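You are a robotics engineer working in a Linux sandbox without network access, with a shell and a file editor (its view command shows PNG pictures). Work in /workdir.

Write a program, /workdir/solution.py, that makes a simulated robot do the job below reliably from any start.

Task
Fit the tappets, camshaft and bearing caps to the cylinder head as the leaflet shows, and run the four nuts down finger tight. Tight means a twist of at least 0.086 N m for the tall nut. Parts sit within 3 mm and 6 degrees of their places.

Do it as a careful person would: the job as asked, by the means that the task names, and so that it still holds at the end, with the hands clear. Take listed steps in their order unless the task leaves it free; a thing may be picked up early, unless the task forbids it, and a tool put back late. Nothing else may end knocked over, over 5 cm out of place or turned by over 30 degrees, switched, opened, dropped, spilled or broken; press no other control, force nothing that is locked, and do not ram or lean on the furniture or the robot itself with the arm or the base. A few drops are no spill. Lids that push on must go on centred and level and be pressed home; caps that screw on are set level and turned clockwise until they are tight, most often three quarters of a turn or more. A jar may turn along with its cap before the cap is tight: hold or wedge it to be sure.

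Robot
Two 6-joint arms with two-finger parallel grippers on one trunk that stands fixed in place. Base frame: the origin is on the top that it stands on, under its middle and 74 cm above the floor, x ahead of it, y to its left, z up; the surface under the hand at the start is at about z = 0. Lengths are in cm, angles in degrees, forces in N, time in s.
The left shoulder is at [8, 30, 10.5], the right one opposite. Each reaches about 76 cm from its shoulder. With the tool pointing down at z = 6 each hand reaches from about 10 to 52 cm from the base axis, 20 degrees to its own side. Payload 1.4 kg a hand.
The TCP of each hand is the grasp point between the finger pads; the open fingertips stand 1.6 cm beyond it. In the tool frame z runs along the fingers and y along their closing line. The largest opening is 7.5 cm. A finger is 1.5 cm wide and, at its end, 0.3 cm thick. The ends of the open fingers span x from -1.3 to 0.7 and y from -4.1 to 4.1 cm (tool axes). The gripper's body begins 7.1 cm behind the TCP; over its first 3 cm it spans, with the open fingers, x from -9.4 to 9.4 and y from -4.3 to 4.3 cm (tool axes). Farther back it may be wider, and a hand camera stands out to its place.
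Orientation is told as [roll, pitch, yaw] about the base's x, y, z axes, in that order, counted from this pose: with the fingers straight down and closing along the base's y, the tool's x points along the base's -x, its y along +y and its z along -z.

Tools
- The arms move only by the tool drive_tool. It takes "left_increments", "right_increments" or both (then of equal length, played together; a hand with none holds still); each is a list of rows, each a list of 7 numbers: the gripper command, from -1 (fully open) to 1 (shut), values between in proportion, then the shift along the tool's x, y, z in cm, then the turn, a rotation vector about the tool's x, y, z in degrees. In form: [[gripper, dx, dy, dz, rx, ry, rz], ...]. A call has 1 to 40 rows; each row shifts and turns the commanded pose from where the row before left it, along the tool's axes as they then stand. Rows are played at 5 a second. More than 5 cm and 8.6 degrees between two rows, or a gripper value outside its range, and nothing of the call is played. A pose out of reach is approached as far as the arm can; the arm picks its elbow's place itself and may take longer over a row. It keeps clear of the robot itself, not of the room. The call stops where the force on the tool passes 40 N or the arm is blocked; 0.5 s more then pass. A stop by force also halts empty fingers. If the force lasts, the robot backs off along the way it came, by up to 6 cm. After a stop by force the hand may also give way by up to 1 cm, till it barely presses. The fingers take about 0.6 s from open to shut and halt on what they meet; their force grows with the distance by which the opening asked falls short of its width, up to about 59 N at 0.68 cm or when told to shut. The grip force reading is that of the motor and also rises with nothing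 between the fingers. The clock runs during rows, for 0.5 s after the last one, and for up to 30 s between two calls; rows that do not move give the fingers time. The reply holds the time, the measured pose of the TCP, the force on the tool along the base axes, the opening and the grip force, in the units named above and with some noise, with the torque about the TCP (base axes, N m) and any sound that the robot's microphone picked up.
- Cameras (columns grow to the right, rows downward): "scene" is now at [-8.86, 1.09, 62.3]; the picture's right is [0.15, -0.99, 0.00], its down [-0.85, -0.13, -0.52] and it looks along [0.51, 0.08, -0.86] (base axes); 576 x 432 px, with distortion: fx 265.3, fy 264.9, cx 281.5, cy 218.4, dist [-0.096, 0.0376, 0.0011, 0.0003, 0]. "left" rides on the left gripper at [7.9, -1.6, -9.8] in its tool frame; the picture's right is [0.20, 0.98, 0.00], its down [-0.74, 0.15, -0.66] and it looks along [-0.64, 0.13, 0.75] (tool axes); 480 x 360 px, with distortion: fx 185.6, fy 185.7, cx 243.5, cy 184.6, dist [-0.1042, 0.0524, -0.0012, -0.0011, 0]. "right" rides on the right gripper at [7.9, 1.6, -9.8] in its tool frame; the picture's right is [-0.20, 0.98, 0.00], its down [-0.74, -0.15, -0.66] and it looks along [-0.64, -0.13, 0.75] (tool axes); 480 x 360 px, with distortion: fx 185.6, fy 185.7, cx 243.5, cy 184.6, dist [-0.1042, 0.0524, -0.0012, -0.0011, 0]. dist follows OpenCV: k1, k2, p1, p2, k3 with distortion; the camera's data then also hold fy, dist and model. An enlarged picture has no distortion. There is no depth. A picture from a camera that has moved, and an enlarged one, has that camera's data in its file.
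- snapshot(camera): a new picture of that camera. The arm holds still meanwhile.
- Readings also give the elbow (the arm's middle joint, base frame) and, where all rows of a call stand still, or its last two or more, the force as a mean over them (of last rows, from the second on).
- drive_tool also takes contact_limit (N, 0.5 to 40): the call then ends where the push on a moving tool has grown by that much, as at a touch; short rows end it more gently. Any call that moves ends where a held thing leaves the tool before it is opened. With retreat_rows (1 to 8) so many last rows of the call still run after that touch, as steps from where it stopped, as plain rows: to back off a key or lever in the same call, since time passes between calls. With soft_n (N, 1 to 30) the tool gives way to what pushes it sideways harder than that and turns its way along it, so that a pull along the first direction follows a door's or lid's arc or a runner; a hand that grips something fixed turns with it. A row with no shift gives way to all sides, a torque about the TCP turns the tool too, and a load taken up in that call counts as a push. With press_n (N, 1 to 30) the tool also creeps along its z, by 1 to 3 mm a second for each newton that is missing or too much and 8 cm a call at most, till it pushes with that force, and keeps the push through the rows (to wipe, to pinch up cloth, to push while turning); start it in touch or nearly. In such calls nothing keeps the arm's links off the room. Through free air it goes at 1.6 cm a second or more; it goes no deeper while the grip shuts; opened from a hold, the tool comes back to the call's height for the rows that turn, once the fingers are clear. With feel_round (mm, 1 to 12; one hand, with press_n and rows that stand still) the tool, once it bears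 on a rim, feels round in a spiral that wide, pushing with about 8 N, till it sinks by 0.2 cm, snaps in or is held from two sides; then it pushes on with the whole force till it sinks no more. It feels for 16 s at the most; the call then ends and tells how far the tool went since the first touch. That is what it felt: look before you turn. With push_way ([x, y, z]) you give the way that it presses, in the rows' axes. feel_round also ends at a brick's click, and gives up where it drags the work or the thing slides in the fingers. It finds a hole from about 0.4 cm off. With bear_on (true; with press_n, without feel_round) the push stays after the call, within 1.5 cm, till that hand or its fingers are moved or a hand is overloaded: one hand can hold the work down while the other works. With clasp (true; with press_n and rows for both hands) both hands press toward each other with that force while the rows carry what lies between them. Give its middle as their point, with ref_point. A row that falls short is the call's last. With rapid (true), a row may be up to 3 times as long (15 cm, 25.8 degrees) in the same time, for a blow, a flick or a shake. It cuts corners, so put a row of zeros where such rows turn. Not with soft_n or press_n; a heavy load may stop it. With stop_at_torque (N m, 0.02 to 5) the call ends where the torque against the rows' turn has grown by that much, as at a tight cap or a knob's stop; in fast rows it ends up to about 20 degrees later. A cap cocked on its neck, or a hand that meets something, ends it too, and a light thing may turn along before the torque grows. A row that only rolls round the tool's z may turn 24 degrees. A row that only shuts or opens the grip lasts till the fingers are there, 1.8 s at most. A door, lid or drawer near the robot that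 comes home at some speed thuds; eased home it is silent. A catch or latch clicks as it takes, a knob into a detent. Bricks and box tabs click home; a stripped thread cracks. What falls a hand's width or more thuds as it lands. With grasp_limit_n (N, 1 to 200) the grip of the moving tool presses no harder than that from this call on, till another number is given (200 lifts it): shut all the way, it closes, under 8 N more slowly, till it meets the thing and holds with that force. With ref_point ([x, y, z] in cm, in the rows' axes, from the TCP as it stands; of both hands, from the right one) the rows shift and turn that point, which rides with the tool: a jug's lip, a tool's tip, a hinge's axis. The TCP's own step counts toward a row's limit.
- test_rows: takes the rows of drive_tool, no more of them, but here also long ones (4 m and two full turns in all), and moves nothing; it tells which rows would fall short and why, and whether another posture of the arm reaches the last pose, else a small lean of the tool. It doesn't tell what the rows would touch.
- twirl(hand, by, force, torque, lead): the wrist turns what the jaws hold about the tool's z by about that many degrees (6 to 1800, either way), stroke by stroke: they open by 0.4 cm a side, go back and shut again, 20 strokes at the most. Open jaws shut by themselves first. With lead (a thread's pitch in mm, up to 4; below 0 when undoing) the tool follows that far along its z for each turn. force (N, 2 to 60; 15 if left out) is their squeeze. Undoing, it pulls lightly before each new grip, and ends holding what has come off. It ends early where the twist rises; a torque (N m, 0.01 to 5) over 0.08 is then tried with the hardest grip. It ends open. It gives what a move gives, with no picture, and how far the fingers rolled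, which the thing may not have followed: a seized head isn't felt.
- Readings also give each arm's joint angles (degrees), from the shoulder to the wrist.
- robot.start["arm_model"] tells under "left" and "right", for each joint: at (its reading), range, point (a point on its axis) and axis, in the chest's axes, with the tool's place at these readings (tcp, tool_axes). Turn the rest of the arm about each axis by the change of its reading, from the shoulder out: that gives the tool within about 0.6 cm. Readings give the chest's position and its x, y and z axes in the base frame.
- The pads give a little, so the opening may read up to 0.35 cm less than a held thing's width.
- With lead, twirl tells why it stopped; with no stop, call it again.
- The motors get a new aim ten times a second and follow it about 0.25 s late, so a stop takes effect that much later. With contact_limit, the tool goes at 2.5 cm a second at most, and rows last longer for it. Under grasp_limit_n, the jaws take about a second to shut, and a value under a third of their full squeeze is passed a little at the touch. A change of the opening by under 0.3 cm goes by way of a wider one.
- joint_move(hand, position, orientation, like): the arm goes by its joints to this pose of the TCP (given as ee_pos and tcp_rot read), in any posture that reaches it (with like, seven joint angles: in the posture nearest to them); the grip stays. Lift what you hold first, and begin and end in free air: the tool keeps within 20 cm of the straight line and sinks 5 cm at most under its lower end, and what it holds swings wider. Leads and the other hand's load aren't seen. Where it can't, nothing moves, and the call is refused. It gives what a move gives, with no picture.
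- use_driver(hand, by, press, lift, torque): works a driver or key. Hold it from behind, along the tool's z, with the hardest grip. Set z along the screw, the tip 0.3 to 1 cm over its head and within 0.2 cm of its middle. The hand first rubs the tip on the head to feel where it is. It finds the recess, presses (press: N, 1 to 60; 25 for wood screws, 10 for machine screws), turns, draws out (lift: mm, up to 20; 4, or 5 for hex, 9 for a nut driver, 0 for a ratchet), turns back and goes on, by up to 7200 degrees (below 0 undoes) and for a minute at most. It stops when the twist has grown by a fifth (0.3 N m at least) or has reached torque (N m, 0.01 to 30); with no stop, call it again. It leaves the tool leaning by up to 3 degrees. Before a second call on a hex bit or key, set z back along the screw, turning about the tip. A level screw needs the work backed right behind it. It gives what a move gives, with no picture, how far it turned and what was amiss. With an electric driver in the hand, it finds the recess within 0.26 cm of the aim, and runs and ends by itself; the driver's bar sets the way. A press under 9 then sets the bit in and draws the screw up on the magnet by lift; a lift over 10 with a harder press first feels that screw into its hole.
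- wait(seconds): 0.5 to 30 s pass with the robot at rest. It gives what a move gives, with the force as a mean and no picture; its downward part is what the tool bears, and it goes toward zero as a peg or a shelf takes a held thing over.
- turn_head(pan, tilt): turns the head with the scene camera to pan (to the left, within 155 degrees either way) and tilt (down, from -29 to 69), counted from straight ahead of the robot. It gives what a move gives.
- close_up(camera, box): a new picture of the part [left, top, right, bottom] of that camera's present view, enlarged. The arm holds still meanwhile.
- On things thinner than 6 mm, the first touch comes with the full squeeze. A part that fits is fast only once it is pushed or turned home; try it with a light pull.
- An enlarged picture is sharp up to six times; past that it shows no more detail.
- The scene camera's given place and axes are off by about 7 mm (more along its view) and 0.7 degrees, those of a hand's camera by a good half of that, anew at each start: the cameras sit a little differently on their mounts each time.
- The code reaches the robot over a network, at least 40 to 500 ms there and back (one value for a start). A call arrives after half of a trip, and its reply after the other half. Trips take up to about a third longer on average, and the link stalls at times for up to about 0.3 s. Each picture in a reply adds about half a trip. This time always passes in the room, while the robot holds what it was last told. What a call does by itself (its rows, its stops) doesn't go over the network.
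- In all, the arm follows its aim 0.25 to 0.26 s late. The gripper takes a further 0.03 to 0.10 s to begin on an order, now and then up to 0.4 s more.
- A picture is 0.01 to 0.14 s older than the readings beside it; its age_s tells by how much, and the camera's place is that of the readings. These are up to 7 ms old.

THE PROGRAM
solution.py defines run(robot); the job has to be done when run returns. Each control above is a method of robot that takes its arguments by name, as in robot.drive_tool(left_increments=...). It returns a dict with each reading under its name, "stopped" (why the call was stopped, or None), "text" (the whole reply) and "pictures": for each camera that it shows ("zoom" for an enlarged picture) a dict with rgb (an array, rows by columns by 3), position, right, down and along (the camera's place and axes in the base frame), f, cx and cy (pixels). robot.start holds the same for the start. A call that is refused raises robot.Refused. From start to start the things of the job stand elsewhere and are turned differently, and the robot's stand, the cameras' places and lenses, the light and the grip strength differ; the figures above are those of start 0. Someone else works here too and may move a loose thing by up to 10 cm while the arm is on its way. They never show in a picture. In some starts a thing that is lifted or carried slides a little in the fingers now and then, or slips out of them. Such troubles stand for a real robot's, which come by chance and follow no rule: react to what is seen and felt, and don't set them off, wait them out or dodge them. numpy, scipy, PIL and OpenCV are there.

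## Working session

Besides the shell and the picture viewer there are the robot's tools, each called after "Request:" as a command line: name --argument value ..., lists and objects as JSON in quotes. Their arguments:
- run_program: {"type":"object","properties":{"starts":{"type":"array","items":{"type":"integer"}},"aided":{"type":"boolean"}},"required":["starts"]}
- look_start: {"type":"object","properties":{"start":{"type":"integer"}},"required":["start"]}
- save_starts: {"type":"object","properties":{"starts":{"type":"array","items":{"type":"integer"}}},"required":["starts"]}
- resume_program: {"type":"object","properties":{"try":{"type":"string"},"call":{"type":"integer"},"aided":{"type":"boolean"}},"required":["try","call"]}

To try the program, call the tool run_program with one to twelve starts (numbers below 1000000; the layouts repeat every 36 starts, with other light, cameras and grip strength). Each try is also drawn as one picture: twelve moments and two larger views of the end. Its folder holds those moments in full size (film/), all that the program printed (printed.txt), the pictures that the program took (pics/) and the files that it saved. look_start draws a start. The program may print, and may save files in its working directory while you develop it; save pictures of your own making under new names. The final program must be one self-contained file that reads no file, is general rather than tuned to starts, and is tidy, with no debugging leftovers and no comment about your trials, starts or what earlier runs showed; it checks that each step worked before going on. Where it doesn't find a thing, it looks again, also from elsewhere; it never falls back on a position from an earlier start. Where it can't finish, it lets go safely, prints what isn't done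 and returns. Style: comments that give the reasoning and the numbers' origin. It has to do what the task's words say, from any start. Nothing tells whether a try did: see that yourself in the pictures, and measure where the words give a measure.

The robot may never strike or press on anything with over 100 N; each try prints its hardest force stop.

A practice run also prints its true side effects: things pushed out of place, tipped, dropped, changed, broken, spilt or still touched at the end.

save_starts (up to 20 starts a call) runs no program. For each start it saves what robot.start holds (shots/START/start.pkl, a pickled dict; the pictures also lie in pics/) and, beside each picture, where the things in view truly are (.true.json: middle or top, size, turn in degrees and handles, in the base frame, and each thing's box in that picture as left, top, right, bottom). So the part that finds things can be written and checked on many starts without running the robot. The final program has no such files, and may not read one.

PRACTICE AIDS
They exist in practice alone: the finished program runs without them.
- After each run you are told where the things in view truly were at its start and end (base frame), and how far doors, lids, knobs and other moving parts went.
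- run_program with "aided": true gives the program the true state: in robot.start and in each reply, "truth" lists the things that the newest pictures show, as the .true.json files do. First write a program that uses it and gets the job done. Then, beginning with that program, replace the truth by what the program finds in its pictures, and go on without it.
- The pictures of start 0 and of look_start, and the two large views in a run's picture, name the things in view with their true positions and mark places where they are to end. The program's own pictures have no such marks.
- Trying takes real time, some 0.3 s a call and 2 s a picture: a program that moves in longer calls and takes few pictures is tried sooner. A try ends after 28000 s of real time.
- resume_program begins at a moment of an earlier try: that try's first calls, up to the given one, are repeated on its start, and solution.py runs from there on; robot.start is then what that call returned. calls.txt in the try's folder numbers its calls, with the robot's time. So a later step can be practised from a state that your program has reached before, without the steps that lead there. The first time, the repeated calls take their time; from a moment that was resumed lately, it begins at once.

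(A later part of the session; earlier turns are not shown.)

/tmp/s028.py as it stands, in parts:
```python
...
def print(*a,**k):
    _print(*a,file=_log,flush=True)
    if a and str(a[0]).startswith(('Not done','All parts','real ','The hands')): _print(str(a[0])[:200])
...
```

Request:
run_program --starts '[20,21,22,23,24,25,26,27,28,29,30,31]'

```text
start 20: the program ran to its end; ended at 1770 s after 1096 calls; force stops 0; side effects: none; picture: runs/035_start20/film.png
truly, at the start (base frame, cm): small black tappet middle [38.6, -15.6, 1.3], turned -63.0 degrees; large bright tappet middle [15.8, -9.8, 1.3], turned 83.0 degrees; large bright tappet middle [51.1, 43.3, 1.3], turned 143.0 degrees; small black tappet middle [41.1, 25.7, 1.3], turned -156.0 degrees; bearing cap middle [33.5, 31.7, 0.9], turned 102.0 degrees; bearing cap middle [15.1, 1.9, 0.9], turned 177.0 degrees; camshaft middle [44.0, 10.7, 3.7], turned -90.0 degrees; tall nut middle [18.0, 9.2, 0.7], turned -20.0 degrees; tall nut middle [45.7, 30.9, 0.7], turned -25.0 degrees; tall nut middle [30.1, -15.1, 0.7], turned -44.0 degrees; tall nut middle [38.2, -26.9, 0.7], turned 163.0 degrees; leaflet middle [62.4, 11.0, 13.3], turned -78.0 degrees
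truly, at the end (base frame, cm): small black tappet middle [31.0, 0.7, 7.3], turned -32.0 degrees; large bright tappet middle [31.0, 12.7, 7.3], turned 114.0 degrees; large bright tappet middle [31.0, 7.9, 7.3], turned 83.0 degrees; small black tappet middle [31.0, 19.9, 7.3], turned -128.0 degrees; bearing cap middle [31.0, 16.3, 10.9], turned 90.0 degrees; bearing cap middle [31.0, 4.3, 10.9], turned -90.0 degrees; camshaft middle [31.0, 11.7, 10.0], turned -90.0 degrees; tall nut middle [28.2, 16.3, 12.5], turned -47.0 degrees; tall nut middle [33.8, 16.3, 12.5], turned -46.0 degrees; tall nut middle [33.8, 4.3, 12.5], turned -46.0 degrees; tall nut middle [28.2, 4.3, 12.5], turned -165.0 degrees; leaflet middle [62.4, 11.0, 13.3], turned -78.0 degrees
All parts are fitted and the four nuts are tight.

start 21: the program ran to its end; ended at 1934 s after 1073 calls; force stops 0; side effects: none; picture: runs/035_start21/film.png
truly, at the start (base frame, cm): small black tappet middle [48.1, -19.5, 1.3], turned -16.0 degrees; large bright tappet middle [19.5, -22.9, 1.3], turned -66.0 degrees; large bright tappet middle [27.1, 25.9, 1.3], turned -40.0 degrees; small black tappet middle [43.8, 38.3, 1.3], turned -83.0 degrees; bearing cap middle [17.9, 13.1, 0.9], turned -129.0 degrees; bearing cap middle [26.3, -32.7, 0.9], turned 158.0 degrees; camshaft middle [44.0, -4.3, 3.7], turned -90.0 degrees; tall nut middle [41.3, 23.0, 0.7], turned 16.0 degrees; tall nut middle [37.3, 18.6, 0.7], turned 13.0 degrees; tall nut middle [47.7, -29.6, 0.7], turned 128.0 degrees; tall nut middle [35.8, -39.4, 0.7], turned 84.0 degrees; leaflet middle [64.1, -5.3, 13.3], turned -82.0 degrees
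truly, at the end (base frame, cm): small black tappet middle [31.0, -14.3, 7.3], turned -2.0 degrees; large bright tappet middle [31.0, -7.1, 7.3], turned 0.0 degrees; large bright tappet middle [31.0, -2.3, 7.3], turned -85.0 degrees; small black tappet middle [31.0, 4.9, 7.3], turned -144.0 degrees; bearing cap middle [30.9, 1.3, 10.9], turned -90.0 degrees; bearing cap middle [31.0, -10.7, 10.9], turned 91.0 degrees; camshaft middle [31.0, -3.3, 10.0], turned -90.0 degrees; tall nut middle [33.8, 1.3, 12.5], turned -46.0 degrees; tall nut middle [28.2, 1.3, 12.5], turned -47.0 degrees; tall nut middle [33.8, -10.7, 12.5], turned -168.0 degrees; tall nut middle [28.2, -10.7, 12.5], turned 136.0 degrees
Setback: a large tappet is not where it should be.
All parts are fitted and the four nuts are tight.

start 22: the program ran to its end; ended at 1907 s after 1222 calls; force stops 0; side effects: none; picture: runs/035_start22/film.png
truly, at the start (base frame, cm): small black tappet middle [23.2, -24.6, 1.3], turned 68.0 degrees; large bright tappet middle [31.5, -29.5, 1.3], turned -88.0 degrees; large bright tappet middle [41.6, 24.0, 1.3], turned -147.0 degrees; small black tappet middle [48.2, 17.5, 1.3], turned -65.0 degrees; bearing cap middle [34.1, 24.9, 0.9], turned -124.0 degrees; bearing cap middle [38.2, -36.5, 0.9], turned 83.0 degrees; camshaft middle [44.0, -4.3, 3.7], turned -90.0 degrees; tall nut middle [28.1, 17.7, 0.7], turned 14.0 degrees; tall nut middle [23.3, 15.4, 0.7], turned 69.0 degrees; tall nut middle [48.1, -22.4, 0.7], turned 48.0 degrees; tall nut middle [37.8, -20.2, 0.7], turned -94.0 degrees; leaflet middle [65.0, -7.4, 13.3], turned -95.0 degrees
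truly, at the end (base frame, cm): small black tappet middle [31.0, -14.3, 7.3], turned 98.0 degrees; large bright tappet middle [31.0, -7.1, 7.3], turned -42.0 degrees; large bright tappet middle [31.0, -2.3, 7.3], turned -177.0 degrees; small black tappet middle [31.0, 4.9, 7.3], turned -95.0 degrees; bearing cap middle [31.1, 1.3, 10.9], turned -90.0 degrees; bearing cap middle [31.0, -10.7, 10.9], turned 90.0 degrees; camshaft middle [31.0, -3.3, 10.0], turned -90.0 degrees; tall nut middle [33.8, 1.3, 12.5], turned -45.0 degrees; tall nut middle [28.2, 1.3, 12.5], turned 16.0 degrees; tall nut middle [28.2, -10.7, 12.5], turned 74.0 degrees; tall nut middle [33.8, -10.7, 12.5], turned -165.0 degrees
Setback: a part slipped out of the fingers.
All parts are fitted and the four nuts are tight.

start 23: the program ran to its end; ended at 1711 s after 1048 calls; force stops 0; side effects: none; picture: runs/035_start23/film.png
truly, at the start (base frame, cm): small black tappet middle [21.8, -9.6, 1.3], turned 178.0 degrees; large bright tappet middle [34.4, -27.5, 1.3], turned 18.0 degrees; large bright tappet middle [40.8, 16.5, 1.3], turned -81.0 degrees; small black tappet middle [28.3, 27.2, 1.3], turned 45.0 degrees; bearing cap middle [20.4, 1.8, 0.9], turned 146.0 degrees; bearing cap middle [55.1, -27.5, 0.9], turned 68.0 degrees; camshaft middle [44.0, -4.3, 3.7], turned -90.0 degrees; tall nut middle [23.8, 20.8, 0.7], turned -32.0 degrees; tall nut middle [36.5, 23.2, 0.7], turned -153.0 degrees; tall nut middle [52.6, -12.3, 0.7], turned -22.0 degrees; tall nut middle [47.3, -30.9, 0.7], turned -34.0 degrees; leaflet middle [65.3, 2.6, 13.3], turned -90.0 degrees
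truly, at the end (base frame, cm): small black tappet middle [31.0, -14.3, 7.3], turned -138.0 degrees; large bright tappet middle [31.0, -7.1, 7.3], turned 79.0 degrees; large bright tappet middle [31.1, -2.3, 7.3], turned -109.0 degrees; small black tappet middle [31.0, 4.9, 7.3], turned 0.0 degrees; bearing cap middle [31.0, -10.7, 10.9], turned 90.0 degrees; bearing cap middle [31.0, 1.3, 10.9], turned 90.0 degrees; camshaft middle [31.0, -3.3, 10.0], turned -90.0 degrees; tall nut middle [28.2, 1.3, 12.5], turned -108.0 degrees; tall nut middle [33.8, 1.3, 12.5], turned 137.0 degrees; tall nut middle [33.8, -10.7, 12.5], turned 14.0 degrees; tall nut middle [28.2, -10.7, 12.5], turned 16.0 degrees
All parts are fitted and the four nuts are tight.

start 24: the program ran to its end; ended at 2192 s after 1103 calls; force stops 0; side effects: none; picture: runs/035_start24/film.png
truly, at the start (base frame, cm): small black tappet middle [14.4, -45.7, 1.3], turned -73.0 degrees; large bright tappet middle [13.6, -24.4, 1.3], turned -175.0 degrees; large bright tappet middle [29.5, 12.0, 1.3], turned 53.0 degrees; small black tappet middle [47.0, 14.2, 1.3], turned -54.0 degrees; bearing cap middle [45.8, 3.5, 0.9], turned -136.0 degrees; bearing cap middle [54.9, -39.4, 0.9], turned 20.0 degrees; camshaft middle [44.0, -14.3, 3.7], turned -90.0 degrees; tall nut middle [24.3, 29.7, 0.7], turned -92.0 degrees; tall nut middle [34.5, 23.6, 0.7], turned -78.0 degrees; tall nut middle [31.4, -43.2, 0.7], turned 145.0 degrees; leaflet middle [63.3, -6.4, 13.3], turned -87.0 degrees
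truly, at the end (base frame, cm): small black tappet middle [31.0, -24.3, 7.3], turned 33.0 degrees; large bright tappet middle [31.0, -17.1, 7.3], turned -129.0 degrees; large bright tappet middle [31.0, -12.3, 7.3], turned 21.0 degrees; small black tappet middle [31.0, -5.1, 7.3], turned -100.0 degrees; bearing cap middle [30.9, -8.7, 10.9], turned -90.0 degrees; bearing cap middle [30.9, -20.7, 10.9], turned 90.0 degrees; camshaft middle [31.0, -13.3, 10.0], turned -90.0 degrees; tall nut middle [28.2, -8.7, 12.5], turned 130.0 degrees; tall nut middle [33.8, -8.7, 12.5], turned -169.0 degrees; tall nut middle [28.2, -20.7, 12.5], turned 131.0 degrees; tall nut middle [33.8, -20.7, 12.5], turned 135.0 degrees
All parts are fitted and the four nuts are tight.

start 25: the program ran to its end; ended at 2068 s after 1323 calls; force stops 0; side effects: none; picture: runs/035_start25/film.png
truly, at the start (base frame, cm): small black tappet middle [19.6, -22.7, 1.3], turned 131.0 degrees; large bright tappet middle [52.2, 9.5, 1.3], turned 137.0 degrees; large bright tappet middle [31.2, 28.1, 1.3], turned 133.0 degrees; small black tappet middle [30.1, 41.4, 1.3], turned 145.0 degrees; bearing cap middle [40.4, 28.6, 0.9], turned -92.0 degrees; bearing cap middle [13.1, -2.0, 0.9], turned 91.0 degrees; camshaft middle [44.0, 5.7, 3.7], turned -90.0 degrees; tall nut middle [22.3, 33.9, 0.7], turned -16.0 degrees; tall nut middle [38.2, 17.2, 0.7], turned -15.0 degrees; tall nut middle [35.8, -26.5, 0.7], turned -27.0 degrees; tall nut middle [43.8, -26.5, 0.7], turned -172.0 degrees; leaflet middle [66.5, 2.4, 13.3], turned -89.0 degrees
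truly, at the end (base frame, cm): small black tappet middle [31.0, -4.3, 7.3], turned 176.0 degrees; large bright tappet middle [31.0, 2.9, 7.3], turned 107.0 degrees; large bright tappet middle [31.0, 7.7, 7.3], turned 73.0 degrees; small black tappet middle [31.0, 14.9, 7.3], turned 70.0 degrees; bearing cap middle [31.0, -0.7, 10.9], turned -90.0 degrees; bearing cap middle [30.9, 11.3, 10.9], turned 90.0 degrees; camshaft middle [31.0, 6.7, 10.0], turned -90.0 degrees; tall nut middle [28.2, 11.3, 12.5], turned -44.0 degrees; tall nut middle [33.8, 11.3, 12.5], turned -108.0 degrees; tall nut middle [33.8, -0.7, 12.5], turned 15.0 degrees; tall nut middle [28.2, -0.7, 12.5], turned -104.0 degrees
Setback: a nut is not where it should be.
Setback: a nut is not to be found.
All parts are fitted and the four nuts are tight.

start 26: the program ran to its end; ended at 2089 s after 1150 calls; force stops 0; side effects: none; picture: runs/035_start26/film.png
truly, at the start (base frame, cm): small black tappet middle [20.3, -36.4, 1.3], turned -141.0 degrees; large bright tappet middle [21.2, -42.3, 1.3], turned 58.0 degrees; large bright tappet middle [17.8, 4.2, 1.3], turned -179.0 degrees; small black tappet middle [25.7, 11.3, 1.3], turned -108.0 degrees; bearing cap middle [17.5, -2.5, 0.9], turned -89.0 degrees; bearing cap middle [45.6, -35.0, 0.9], turned 143.0 degrees; camshaft middle [44.0, -14.3, 3.7], turned -90.0 degrees; tall nut middle [28.2, 6.1, 0.7], turned -71.0 degrees; tall nut middle [39.9, 12.3, 0.7], turned 39.0 degrees; tall nut middle [37.9, -36.3, 0.7], turned -177.0 degrees; tall nut middle [33.5, -48.9, 0.7], turned 83.0 degrees; leaflet middle [61.5, -7.3, 13.3], turned -90.0 degrees
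truly, at the end (base frame, cm): small black tappet middle [31.0, -24.3, 7.3], turned -52.0 degrees; large bright tappet middle [31.0, -17.1, 7.3], turned 150.0 degrees; large bright tappet middle [31.0, -12.3, 7.3], turned 113.0 degrees; small black tappet middle [31.0, -5.1, 7.3], turned -123.0 degrees; bearing cap middle [30.9, -20.7, 10.9], turned -90.0 degrees; bearing cap middle [31.0, -8.7, 10.9], turned 90.0 degrees; camshaft middle [31.0, -13.4, 10.0], turned -90.0 degrees; tall nut middle [28.2, -20.7, 12.5], turned -163.0 degrees; tall nut middle [28.2, -8.7, 12.5], turned 12.0 degrees; tall nut middle [33.8, -8.7, 12.5], turned -105.0 degrees; tall nut middle [33.8, -20.7, 12.5], turned 71.0 degrees
Setback: the large tappet does not show in the fingers.
Setback: a part slipped out of the fingers.
Setback: the cap does not sit in its place.
All parts are fitted and the four nuts are tight.

start 27: the program ran to its end; ended at 1914 s after 1238 calls; force stops 0; side effects: none; picture: runs/035_start27/film.png
truly, at the start (base frame, cm): small black tappet middle [49.2, -35.5, 1.3], turned 88.0 degrees; large bright tappet middle [8.3, -6.1, 1.3], turned 115.0 degrees; large bright tappet middle [28.6, 39.5, 1.3], turned -149.0 degrees; small black tappet middle [34.3, 37.0, 1.3], turned 69.0 degrees; bearing cap middle [42.0, 25.7, 0.9], turned -120.0 degrees; bearing cap middle [41.7, -25.5, 0.9], turned -19.0 degrees; camshaft middle [52.6, -0.1, 2.0], turned -92.0 degrees; tall nut middle [19.7, 17.2, 0.7], turned -156.0 degrees; tall nut middle [37.1, -15.2, 0.7], turned 100.0 degrees; tall nut middle [49.3, -24.4, 0.7], turned -104.0 degrees; leaflet middle [65.0, 6.2, 13.3], turned -85.0 degrees
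truly, at the end (base frame, cm): small black tappet middle [31.0, -4.3, 7.3], turned 132.0 degrees; large bright tappet middle [31.0, 2.9, 7.3], turned 41.0 degrees; large bright tappet middle [31.0, 7.7, 7.3], turned 121.0 degrees; small black tappet middle [31.0, 14.9, 7.3], turned 9.0 degrees; bearing cap middle [30.9, 11.3, 10.9], turned -90.0 degrees; bearing cap middle [31.0, -0.7, 10.9], turned -89.0 degrees; camshaft middle [31.0, 6.7, 10.0], turned -90.0 degrees; tall nut middle [33.8, -0.7, 12.5], turned -165.0 degrees; tall nut middle [33.8, 11.3, 12.5], turned 15.0 degrees; tall nut middle [28.2, -0.7, 12.5], turned 132.0 degrees; tall nut middle [28.2, 11.3, 12.5], turned -48.0 degrees
Setback: a nut is not where it should be.
All parts are fitted and the four nuts are tight.

start 28: the program ran to its end; ended at 1978 s after 1125 calls; force stops 0; side effects: none; picture: runs/035_start28/film.png
truly, at the start (base frame, cm): small black tappet middle [38.5, -35.3, 1.3], turned 34.0 degrees; large bright tappet middle [35.4, -24.7, 1.3], turned -105.0 degrees; large bright tappet middle [25.5, 17.3, 1.3], turned 52.0 degrees; small black tappet middle [31.2, 31.6, 1.3], turned -163.0 degrees; bearing cap middle [33.8, 23.0, 0.9], turned -143.0 degrees; bearing cap middle [37.7, -46.1, 0.9], turned -80.0 degrees; camshaft middle [44.0, -4.3, 3.7], turned -90.0 degrees; tall nut middle [41.7, 34.5, 0.7], turned 17.0 degrees; tall nut middle [51.6, 4.9, 0.7], turned -89.0 degrees; tall nut middle [61.4, -26.3, 0.7], turned -134.0 degrees; tall nut middle [30.9, -29.7, 0.7], turned 37.0 degrees; leaflet middle [64.9, -1.6, 13.3], turned -89.0 degrees
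truly, at the end (base frame, cm): small black tappet middle [31.0, -14.3, 7.3], turned 94.0 degrees; large bright tappet middle [31.0, -7.1, 7.3], turned -74.0 degrees; large bright tappet middle [31.0, -2.3, 7.3], turned 37.0 degrees; small black tappet middle [31.0, 4.9, 7.3], turned 152.0 degrees; bearing cap middle [31.0, 1.4, 10.9], turned -90.0 degrees; bearing cap middle [30.9, -10.7, 10.9], turned -90.0 degrees; camshaft middle [31.0, -3.3, 10.0], turned -90.0 degrees; tall nut middle [28.2, 1.3, 12.5], turned -47.0 degrees; tall nut middle [28.2, -10.7, 12.5], turned -106.0 degrees; tall nut middle [33.8, 1.3, 12.5], turned -106.0 degrees; tall nut middle [33.8, -10.7, 12.5], turned 75.0 degrees
Setback: the large tappet does not show in the fingers.
Setback: a part slipped out of the fingers.
Setback: the large tappet lies another way up.
All parts are fitted and the four nuts are tight.

start 29: the program ran to its end; ended at 1908 s after 1135 calls; force stops 0; side effects: none; picture: runs/035_start29/film.png
truly, at the start (base frame, cm): small black tappet middle [34.1, -37.6, 1.3], turned -157.0 degrees; large bright tappet middle [52.7, -43.9, 1.3], turned 132.0 degrees; large bright tappet middle [37.5, 31.3, 1.3], turned 91.0 degrees; small black tappet middle [40.8, 22.1, 1.3], turned 107.0 degrees; bearing cap middle [26.1, 17.4, 0.9], turned 110.0 degrees; bearing cap middle [40.8, -30.6, 0.9], turned 121.0 degrees; camshaft middle [19.9, -0.6, 2.0], turned -73.0 degrees; tall nut middle [47.5, 17.5, 0.7], turned 0.0 degrees; tall nut middle [48.9, 5.0, 0.7], turned -73.0 degrees; tall nut middle [20.2, -24.5, 0.7], turned -60.0 degrees; tall nut middle [15.9, -20.7, 0.7], turned -33.0 degrees; leaflet middle [65.2, -3.6, 13.3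], turned -89.0 degrees
truly, at the end (base frame, cm): small black tappet middle [31.0, -14.3, 7.3], turned -112.0 degrees; large bright tappet middle [31.0, -7.1, 7.3], turned 177.0 degrees; large bright tappet middle [31.0, -2.3, 7.3], turned 30.0 degrees; small black tappet middle [31.0, 4.9, 7.3], turned 76.0 degrees; bearing cap middle [31.0, 1.3, 10.9], turned 90.0 degrees; bearing cap middle [31.0, -10.7, 10.9], turned 90.0 degrees; camshaft middle [31.0, -3.4, 10.0], turned -90.0 degrees; tall nut middle [33.8, 1.3, 12.5], turned -46.0 degrees; tall nut middle [28.2, 1.3, 12.5], turned -105.0 degrees; tall nut middle [33.8, -10.7, 12.5], turned 11.0 degrees; tall nut middle [28.2, -10.7, 12.5], turned 15.0 degrees
Setback: the left camera does not make out the head.
All parts are fitted and the four nuts are tight.

start 30: the program ran to its end; ended at 1833 s after 1147 calls; force stops 0; side effects: none; picture: runs/035_start30/film.png
truly, at the start (base frame, cm): small black tappet middle [34.2, -17.8, 1.3], turned -170.0 degrees; large bright tappet middle [29.7, -18.5, 1.3], turned 1.0 degrees; large bright tappet middle [44.6, 38.8, 1.3], turned -174.0 degrees; small black tappet middle [18.3, 9.5, 1.3], turned 59.0 degrees; bearing cap middle [44.8, 27.1, 0.9], turned -55.0 degrees; bearing cap middle [47.5, -12.6, 0.9], turned 30.0 degrees; camshaft middle [44.0, 5.7, 3.7], turned -90.0 degrees; tall nut middle [18.3, 22.7, 0.7], turned 138.0 degrees; tall nut middle [50.4, 0.1, 0.7], turned -14.0 degrees; tall nut middle [38.5, 6.4, 0.7], turned 178.0 degrees; tall nut middle [38.6, -35.5, 0.7], turned -143.0 degrees; leaflet middle [64.8, -5.3, 13.3], turned -91.0 degrees
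truly, at the end (base frame, cm): small black tappet middle [31.0, -4.3, 7.3], turned -154.0 degrees; large bright tappet middle [31.0, 2.9, 7.3], turned 17.0 degrees; large bright tappet middle [31.0, 7.7, 7.3], turned 140.0 degrees; small black tappet middle [31.0, 14.9, 7.3], turned 89.0 degrees; bearing cap middle [31.0, 11.3, 10.9], turned -90.0 degrees; bearing cap middle [31.0, -0.7, 10.9], turned 90.0 degrees; camshaft middle [31.0, 6.7, 10.0], turned -90.0 degrees; tall nut middle [28.2, 11.3, 12.5], turned 136.0 degrees; tall nut middle [33.8, -0.7, 12.5], turned -44.0 degrees; tall nut middle [33.8, 11.3, 12.5], turned -105.0 degrees; tall nut middle [28.2, -0.7, 12.5], turned -107.0 degrees
Setback: a nut is not where it should be.
All parts are fitted and the four nuts are tight.

start 31: the program ran to its end; ended at 1772 s after 912 calls; force stops 0; side effects: none; picture: runs/035_start31/film.png
truly, at the start (base frame, cm): small black tappet middle [40.8, -23.6, 1.3], turned 6.0 degrees; large bright tappet middle [11.5, -3.1, 1.3], turned -82.0 degrees; large bright tappet middle [28.6, 26.2, 1.3], turned 22.0 degrees; bearing cap middle [7.1, 12.3, 0.9], turned 99.0 degrees; bearing cap middle [45.2, -17.8, 0.9], turned -92.0 degrees; camshaft middle [47.3, 13.3, 2.0], turned -97.0 degrees; tall nut middle [35.8, 15.8, 0.7], turned -81.0 degrees; tall nut middle [34.2, 25.9, 0.7], turned -24.0 degrees; tall nut middle [16.0, -31.9, 0.7], turned 91.0 degrees; tall nut middle [45.3, -6.5, 0.7], turned 138.0 degrees; leaflet middle [60.9, 13.6, 13.3], turned -87.0 degrees
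truly, at the end (base frame, cm): small black tappet middle [26.0, -9.3, 7.3], turned 37.0 degrees; large bright tappet middle [26.0, -2.1, 7.3], turned -97.0 degrees; large bright tappet middle [26.0, 2.8, 7.3], turned -22.0 degrees; small black tappet middle [26.0, 9.9, 7.3], turned -6.0 degrees; bearing cap middle [26.0, 6.3, 10.9], turned -90.0 degrees; bearing cap middle [26.0, -5.8, 10.9], turned -90.0 degrees; camshaft middle [26.0, 1.6, 10.0], turned -90.0 degrees; tall nut middle [28.8, 6.3, 12.5], turned -107.0 degrees; tall nut middle [23.2, 6.3, 12.5], turned -103.0 degrees; tall nut middle [23.2, -5.7, 12.5], turned -44.0 degrees; tall nut middle [28.8, -5.7, 12.5], turned 137.0 degrees; leaflet middle [60.9, 13.6, 13.3], turned -87.0 degrees
All parts are fitted and the four nuts are tight.
```

```bash
cd /workdir && md5sum solution.py && wc -l solution.py && ls runs | tail -15 && ls runs/035_start26 | head
```

```text
ee38a0e5639d92240a0a0287dd8aaf31  solution.py
2752 solution.py
034_start125
034_start126
034_start127
035_start20
035_start21
035_start22
035_start23
035_start24
035_start25
035_start26
035_start27
035_start28
035_start29
035_start30
035_start31
calls.txt
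film
film.png
pics
printed.txt
solution.py
```

View /workdir/runs/035_start26/film.png

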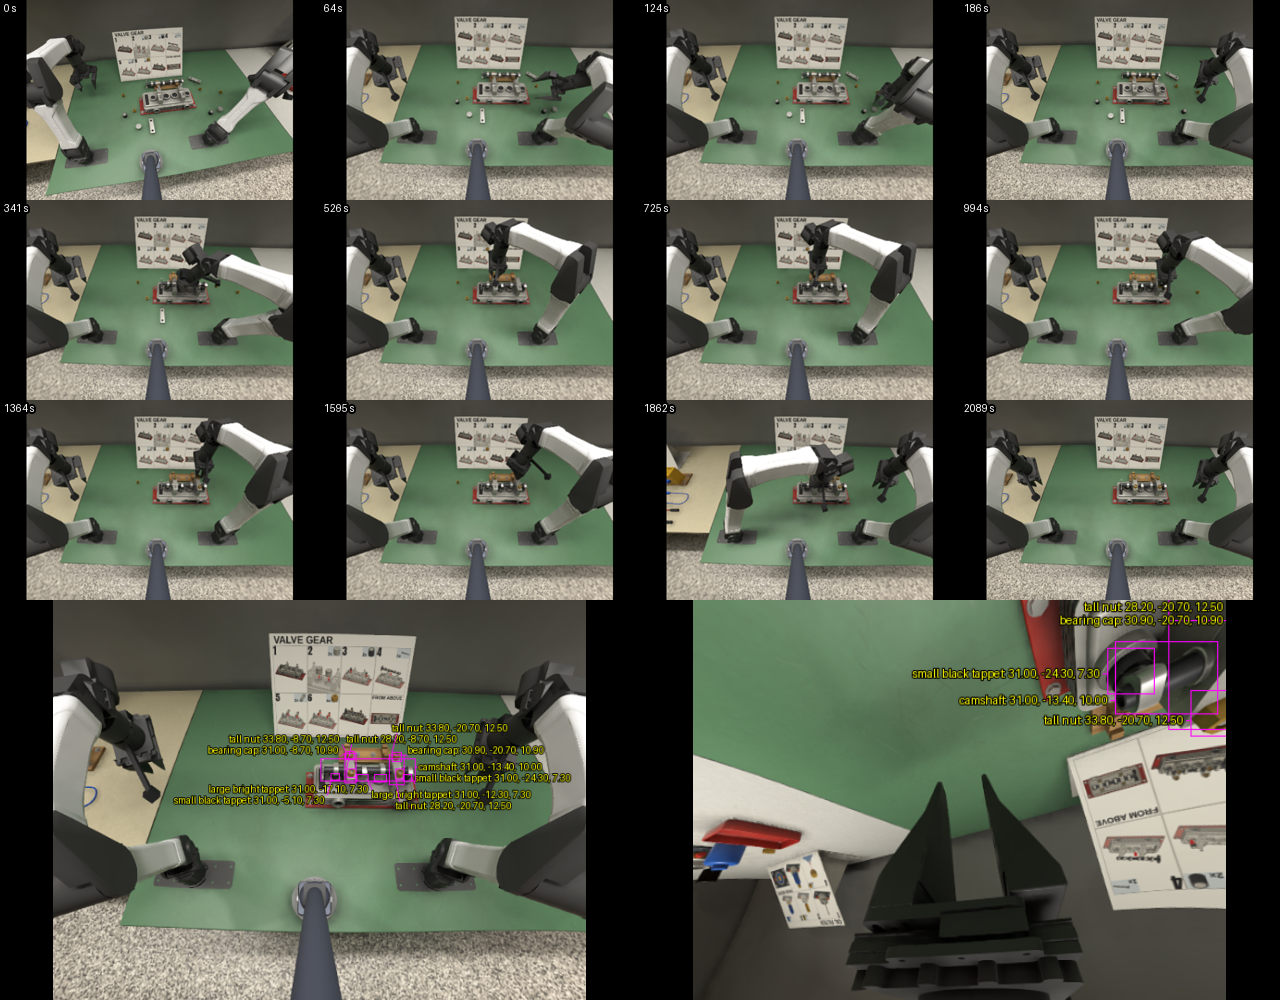

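View /workdir/runs/035_start28/film.png

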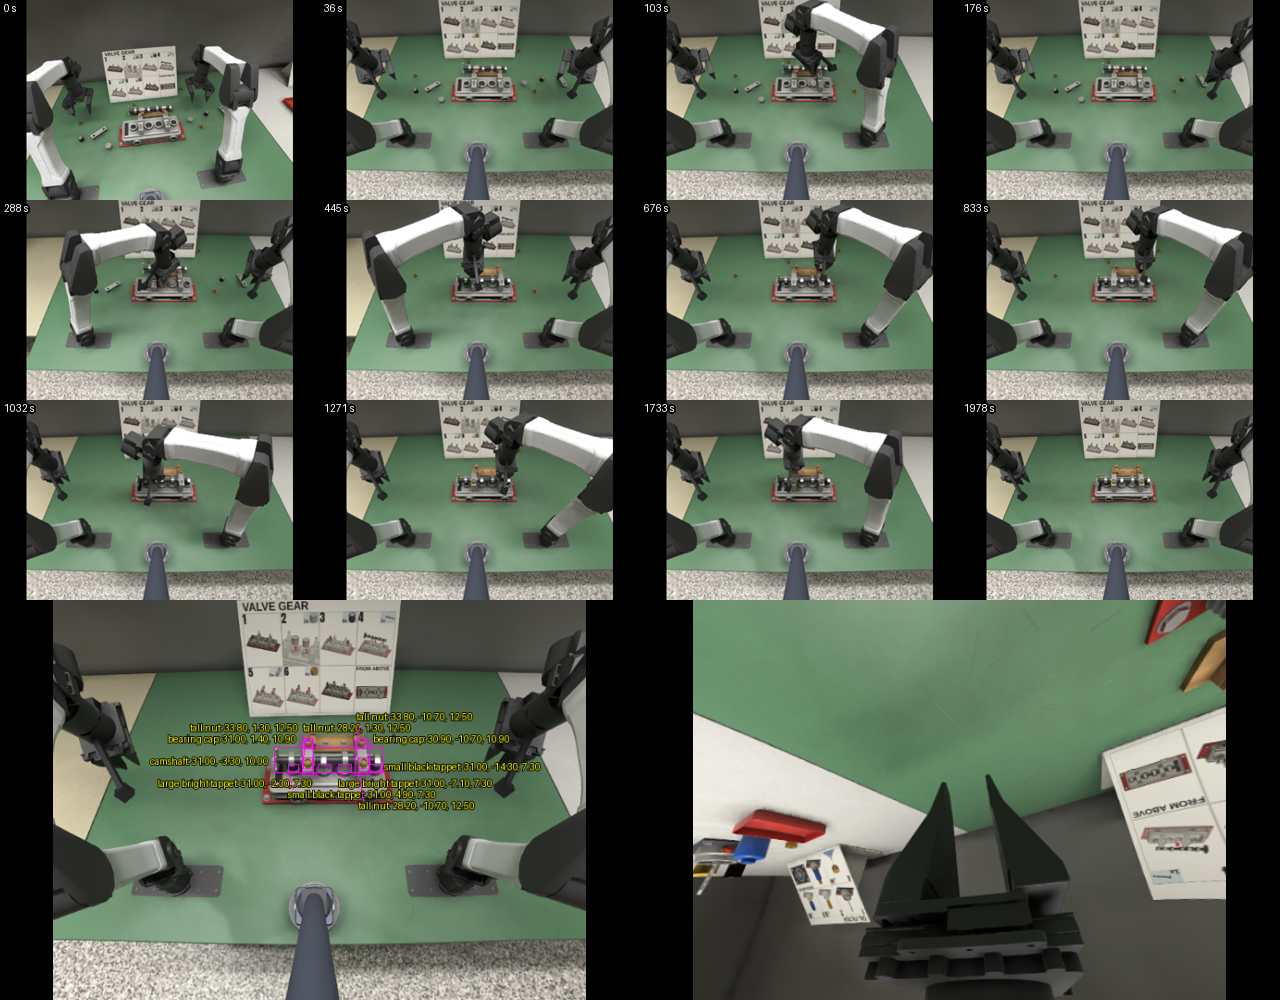

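View /workdir/runs/035_start22/film.png

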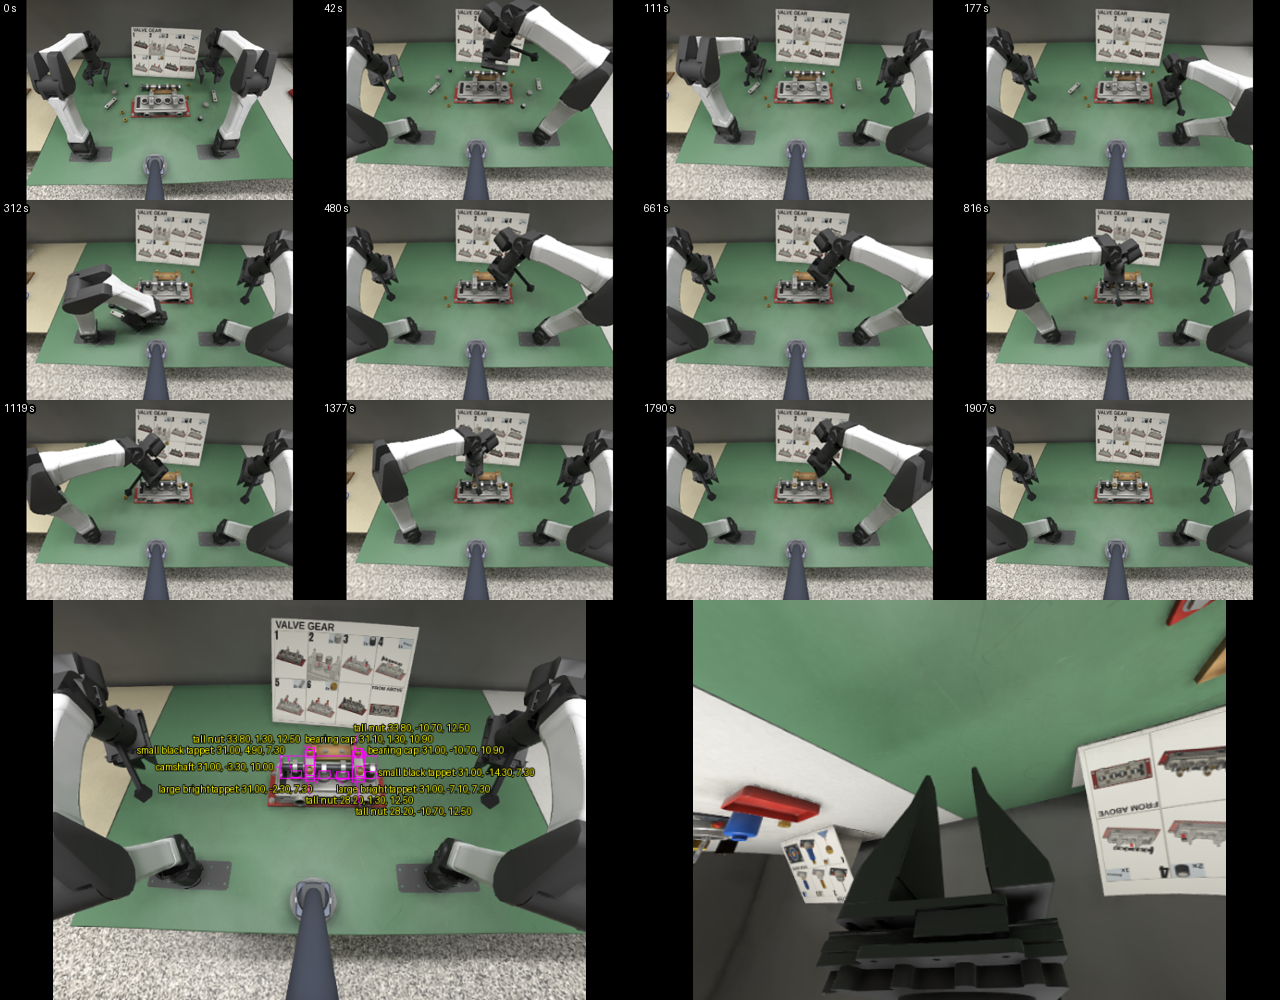

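```bash
cd /workdir && for s in 20 21 22 23 24 25 26 27 28 29 30 31; do echo "== $s"; cat runs/035_start$s/printed.txt | cut -c1-220; done
```

```text
== 20
All parts are fitted and the four nuts are tight.
== 21
Setback: a large tappet is not where it should be.
All parts are fitted and the four nuts are tight.
== 22
Setback: a part slipped out of the fingers.
All parts are fitted and the four nuts are tight.
== 23
All parts are fitted and the four nuts are tight.
== 24
All parts are fitted and the four nuts are tight.
== 25
Setback: a nut is not where it should be.
Setback: a nut is not to be found.
All parts are fitted and the four nuts are tight.
== 26
Setback: the large tappet does not show in the fingers.
Setback: a part slipped out of the fingers.
Setback: the cap does not sit in its place.
All parts are fitted and the four nuts are tight.
== 27
Setback: a nut is not where it should be.
All parts are fitted and the four nuts are tight.
== 28
Setback: the large tappet does not show in the fingers.
Setback: a part slipped out of the fingers.
Setback: the large tappet lies another way up.
All parts are fitted and the four nuts are tight.
== 29
Setback: the left camera does not make out the head.
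All parts are fitted and the four nuts are tight.
== 30
Setback: a nut is not where it should be.
All parts are fitted and the four nuts are tight.
== 31
All parts are fitted and the four nuts are tight.
```

Request:
run_program --starts '[32,33,34,35]'

```text
start 32: the program ran to its end; ended at 1888 s after 1063 calls; force stops 0; side effects: none; picture: runs/036_start32/film.png
truly, at the start (base frame, cm): small black tappet middle [29.2, -26.6, 1.3], turned 136.0 degrees; large bright tappet middle [14.6, 1.3, 1.3], turned -59.0 degrees; large bright tappet middle [32.7, 26.0, 1.3], turned 112.0 degrees; small black tappet middle [45.0, 11.8, 1.3], turned -79.0 degrees; bearing cap middle [55.5, 25.2, 0.9], turned -18.0 degrees; bearing cap middle [44.9, -32.5, 0.9], turned -173.0 degrees; camshaft middle [44.0, -4.3, 3.7], turned -90.0 degrees; tall nut middle [33.4, 16.2, 0.7], turned 21.0 degrees; tall nut middle [42.9, 30.8, 0.7], turned -108.0 degrees; tall nut middle [26.3, -37.3, 0.7], turned 38.0 degrees; tall nut middle [47.9, -43.9, 0.7], turned -101.0 degrees; leaflet middle [61.7, -2.7, 13.3], turned -87.0 degrees
truly, at the end (base frame, cm): small black tappet middle [31.0, -14.3, 7.3], turned 168.0 degrees; large bright tappet middle [31.0, -7.1, 7.3], turned -88.0 degrees; large bright tappet middle [30.9, -2.3, 7.3], turned 69.0 degrees; small black tappet middle [31.0, 4.9, 7.3], turned -94.0 degrees; bearing cap middle [31.0, 1.3, 10.9], turned -90.0 degrees; bearing cap middle [31.0, -10.7, 10.9], turned -90.0 degrees; camshaft middle [31.0, -3.3, 10.0], turned -90.0 degrees; tall nut middle [28.2, 1.3, 12.5], turned -45.0 degrees; tall nut middle [33.8, 1.3, 12.5], turned -169.0 degrees; tall nut middle [28.2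, -10.7, 12.5], turned 135.0 degrees; tall nut middle [33.8, -10.7, 12.5], turned -48.0 degrees
All parts are fitted and the four nuts are tight.

start 33: the program ran to its end; ended at 2077 s after 1062 calls; force stops 0; side effects: none; picture: runs/036_start33/film.png
truly, at the start (base frame, cm): small black tappet middle [20.1, -17.4, 1.3], turned -105.0 degrees; large bright tappet middle [39.7, -12.2, 1.3], turned -148.0 degrees; large bright tappet middle [44.2, 21.4, 1.3], turned -123.0 degrees; small black tappet middle [38.3, 33.6, 1.3], turned -60.0 degrees; bearing cap middle [22.4, 37.0, 0.9], turned -14.0 degrees; bearing cap middle [13.6, 0.0, 0.9], turned 53.0 degrees; camshaft middle [39.0, 5.7, 3.7], turned -90.0 degrees; tall nut middle [31.6, 35.0, 0.7], turned 30.0 degrees; tall nut middle [47.7, 29.0, 0.7], turned 37.0 degrees; tall nut middle [35.1, -17.9, 0.7], turned 131.0 degrees; leaflet middle [60.9, 4.8, 13.3], turned -91.0 degrees
truly, at the end (base frame, cm): small black tappet middle [26.0, -4.3, 7.3], turned -90.0 degrees; large bright tappet middle [26.0, 2.9, 7.3], turned -118.0 degrees; large bright tappet middle [26.0, 7.7, 7.3], turned -169.0 degrees; small black tappet middle [26.0, 14.9, 7.3], turned -119.0 degrees; bearing cap middle [26.0, 11.3, 10.9], turned -90.0 degrees; bearing cap middle [26.1, -0.7, 10.9], turned -90.0 degrees; camshaft middle [26.0, 6.6, 10.0], turned -90.0 degrees; tall nut middle [23.2, -0.7, 12.5], turned -48.0 degrees; tall nut middle [23.2, 11.3, 12.5], turned -47.0 degrees; tall nut middle [28.8, 11.3, 12.5], turned 132.0 degrees; tall nut middle [28.8, -0.7, 12.5], turned 133.0 degrees
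All parts are fitted and the four nuts are tight.

start 34: the program ran to its end; ended at 1653 s after 1026 calls; force stops 0; side effects: none; picture: runs/036_start34/film.png
truly, at the start (base frame, cm): small black tappet middle [23.9, -31.9, 1.3], turned 140.0 degrees; large bright tappet middle [32.6, -21.5, 1.3], turned 129.0 degrees; large bright tappet middle [60.2, 35.7, 1.3], turned 167.0 degrees; small black tappet middle [28.5, 24.5, 1.3], turned -157.0 degrees; bearing cap middle [45.9, 19.5, 0.9], turned -78.0 degrees; bearing cap middle [16.6, -9.0, 0.9], turned 100.0 degrees; camshaft middle [44.0, 0.7, 3.7], turned -90.0 degrees; tall nut middle [39.7, 31.6, 0.7], turned 22.0 degrees; tall nut middle [23.0, 34.1, 0.7], turned 67.0 degrees; tall nut middle [22.1, -25.8, 0.7], turned 51.0 degrees; tall nut middle [37.4, -25.0, 0.7], turned 168.0 degrees; leaflet middle [62.7, 0.9, 13.3], turned -92.0 degrees
truly, at the end (base frame, cm): small black tappet middle [31.0, -9.3, 7.3], turned -158.0 degrees; large bright tappet middle [31.0, 2.7, 7.3], turned 177.0 degrees; large bright tappet middle [31.0, -2.1, 7.3], turned 122.0 degrees; small black tappet middle [31.0, 9.9, 7.3], turned 175.0 degrees; bearing cap middle [31.0, 6.3, 10.9], turned -89.0 degrees; bearing cap middle [30.9, -5.7, 10.9], turned 90.0 degrees; camshaft middle [31.0, 1.6, 10.0], turned -90.0 degrees; tall nut middle [33.8, 6.3, 12.5], turned -44.0 degrees; tall nut middle [28.2, 6.3, 12.5], turned -43.0 degrees; tall nut middle [33.8, -5.7, 12.5], turned 135.0 degrees; tall nut middle [28.2, -5.7, 12.5], turned -167.0 degrees
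Setback: a large tappet is not where it should be.
All parts are fitted and the four nuts are tight.

start 35: the program ran to its end; ended at 1731 s after 1076 calls; force stops 0; side effects: none; picture: runs/036_start35/film.png
truly, at the start (base frame, cm): small black tappet middle [43.2, -28.3, 1.3], turned -170.0 degrees; large bright tappet middle [20.1, -4.5, 1.3], turned -62.0 degrees; large bright tappet middle [34.3, 32.7, 1.3], turned 96.0 degrees; small black tappet middle [40.6, 5.9, 1.3], turned -171.0 degrees; bearing cap middle [36.5, 23.6, 0.9], turned -15.0 degrees; bearing cap middle [28.3, -29.9, 0.9], turned 45.0 degrees; camshaft middle [48.0, 5.7, 2.0], turned 95.0 degrees; tall nut middle [51.8, 21.5, 0.7], turned 53.0 degrees; tall nut middle [31.6, 21.6, 0.7], turned 180.0 degrees; tall nut middle [24.5, -46.3, 0.7], turned -41.0 degrees; tall nut middle [41.1, -21.3, 0.7], turned 118.0 degrees; leaflet middle [64.9, -4.9, 13.3], turned -88.0 degrees
truly, at the end (base frame, cm): small black tappet middle [31.0, -14.3, 7.3], turned -124.0 degrees; large bright tappet middle [31.0, -7.1, 7.3], turned -108.0 degrees; large bright tappet middle [31.0, -2.3, 7.3], turned 20.0 degrees; small black tappet middle [31.0, 4.9, 7.3], turned 175.0 degrees; bearing cap middle [30.9, 1.3, 10.9], turned -90.0 degrees; bearing cap middle [31.0, -10.7, 10.9], turned 90.0 degrees; camshaft middle [31.0, -3.4, 10.0], turned -90.0 degrees; tall nut middle [33.8, 1.3, 12.5], turned -45.0 degrees; tall nut middle [28.2, 1.3, 12.5], turned 137.0 degrees; tall nut middle [33.8, -10.7, 12.5], turned 75.0 degrees; tall nut middle [28.2, -10.7, 12.5], turned 137.0 degrees
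All parts are fitted and the four nuts are tight.
```

View /workdir/runs/036_start35/film.png

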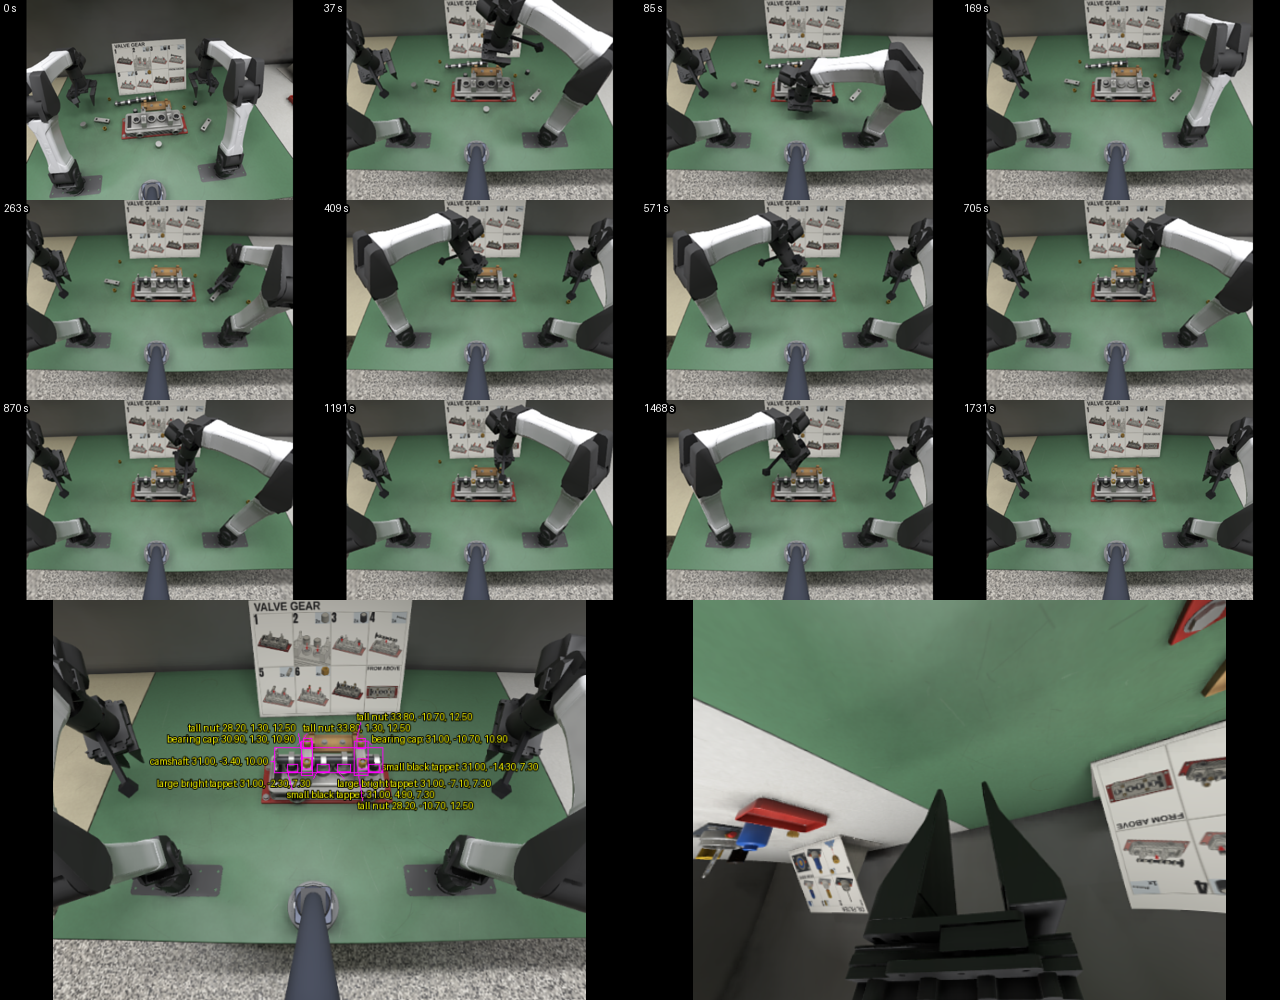

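```bash
cd /workdir && md5sum solution.py runs/036_start3*/solution.py && ls runs/036_start35/film | tail -5 && ls runs/036_start35/pics | tail -8 && python3 - <<'E'
import glob, os
from PIL import Image, ImageDraw
# last scene picture that each of the 16 tries took, side by side
dirs = sorted(glob.glob('runs/035_start*')) + sorted(glob.glob('runs/036_start*'))
for d in dirs:
    ps = sorted(glob.glob(d+'/pics/*.png'), key=lambda p:int(os.path.basename(p).split('_')[0]))
    print(d, [os.path.basename(p) for p in ps[-4:]])
E
```

```text
ee38a0e5639d92240a0a0287dd8aaf31  solution.py
ee38a0e5639d92240a0a0287dd8aaf31  runs/036_start32/solution.py
ee38a0e5639d92240a0a0287dd8aaf31  runs/036_start33/solution.py
ee38a0e5639d92240a0a0287dd8aaf31  runs/036_start34/solution.py
ee38a0e5639d92240a0a0287dd8aaf31  runs/036_start35/solution.py
07_705s.png
08_870s.png
09_1191s.png
10_1468s.png
11_1731s.png
955_zoom.json
955_zoom.png
956_zoom.json
956_zoom.png
960_zoom.json
960_zoom.png
961_zoom.json
961_zoom.png
runs/035_start20 ['1150_zoom.png', '1151_zoom.png', '1158_zoom.png', '1159_zoom.png']
runs/035_start21 ['1129_zoom.png', '1130_zoom.png', '1138_zoom.png', '1139_zoom.png']
runs/035_start22 ['1278_zoom.png', '1279_zoom.png', '1286_zoom.png', '1287_zoom.png']
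runs/035_start23 ['1100_zoom.png', '1101_zoom.png', '1108_zoom.png', '1109_zoom.png']
runs/035_start24 ['1160_zoom.png', '1161_zoom.png', '1169_zoom.png', '1170_zoom.png']
runs/035_start25 ['1374_zoom.png', '1375_zoom.png', '1384_zoom.png', '1385_zoom.png']
runs/035_start26 ['1208_zoom.png', '1209_zoom.png', '1217_zoom.png', '1218_zoom.png']
runs/035_start27 ['1288_zoom.png', '1289_zoom.png', '1297_zoom.png', '1298_zoom.png']
runs/035_start28 ['1177_zoom.png', '1178_zoom.png', '1185_zoom.png', '1186_zoom.png']
runs/035_start29 ['1187_zoom.png', '1188_zoom.png', '1197_zoom.png', '1198_zoom.png']
runs/035_start30 ['1199_zoom.png', '1200_zoom.png', '1208_zoom.png', '1209_zoom.png']
runs/035_start31 ['966_zoom.png', '967_zoom.png', '975_zoom.png', '976_zoom.png']
runs/036_start32 ['1118_zoom.png', '1119_zoom.png', '1127_zoom.png', '1128_zoom.png']
runs/036_start33 ['1120_zoom.png', '1121_zoom.png', '1128_zoom.png', '1129_zoom.png']
runs/036_start34 ['1075_zoom.png', '1076_zoom.png', '1085_zoom.png', '1086_zoom.png']
runs/036_start35 ['1127_zoom.png', '1128_zoom.png', '1137_zoom.png', '1138_zoom.png']
```

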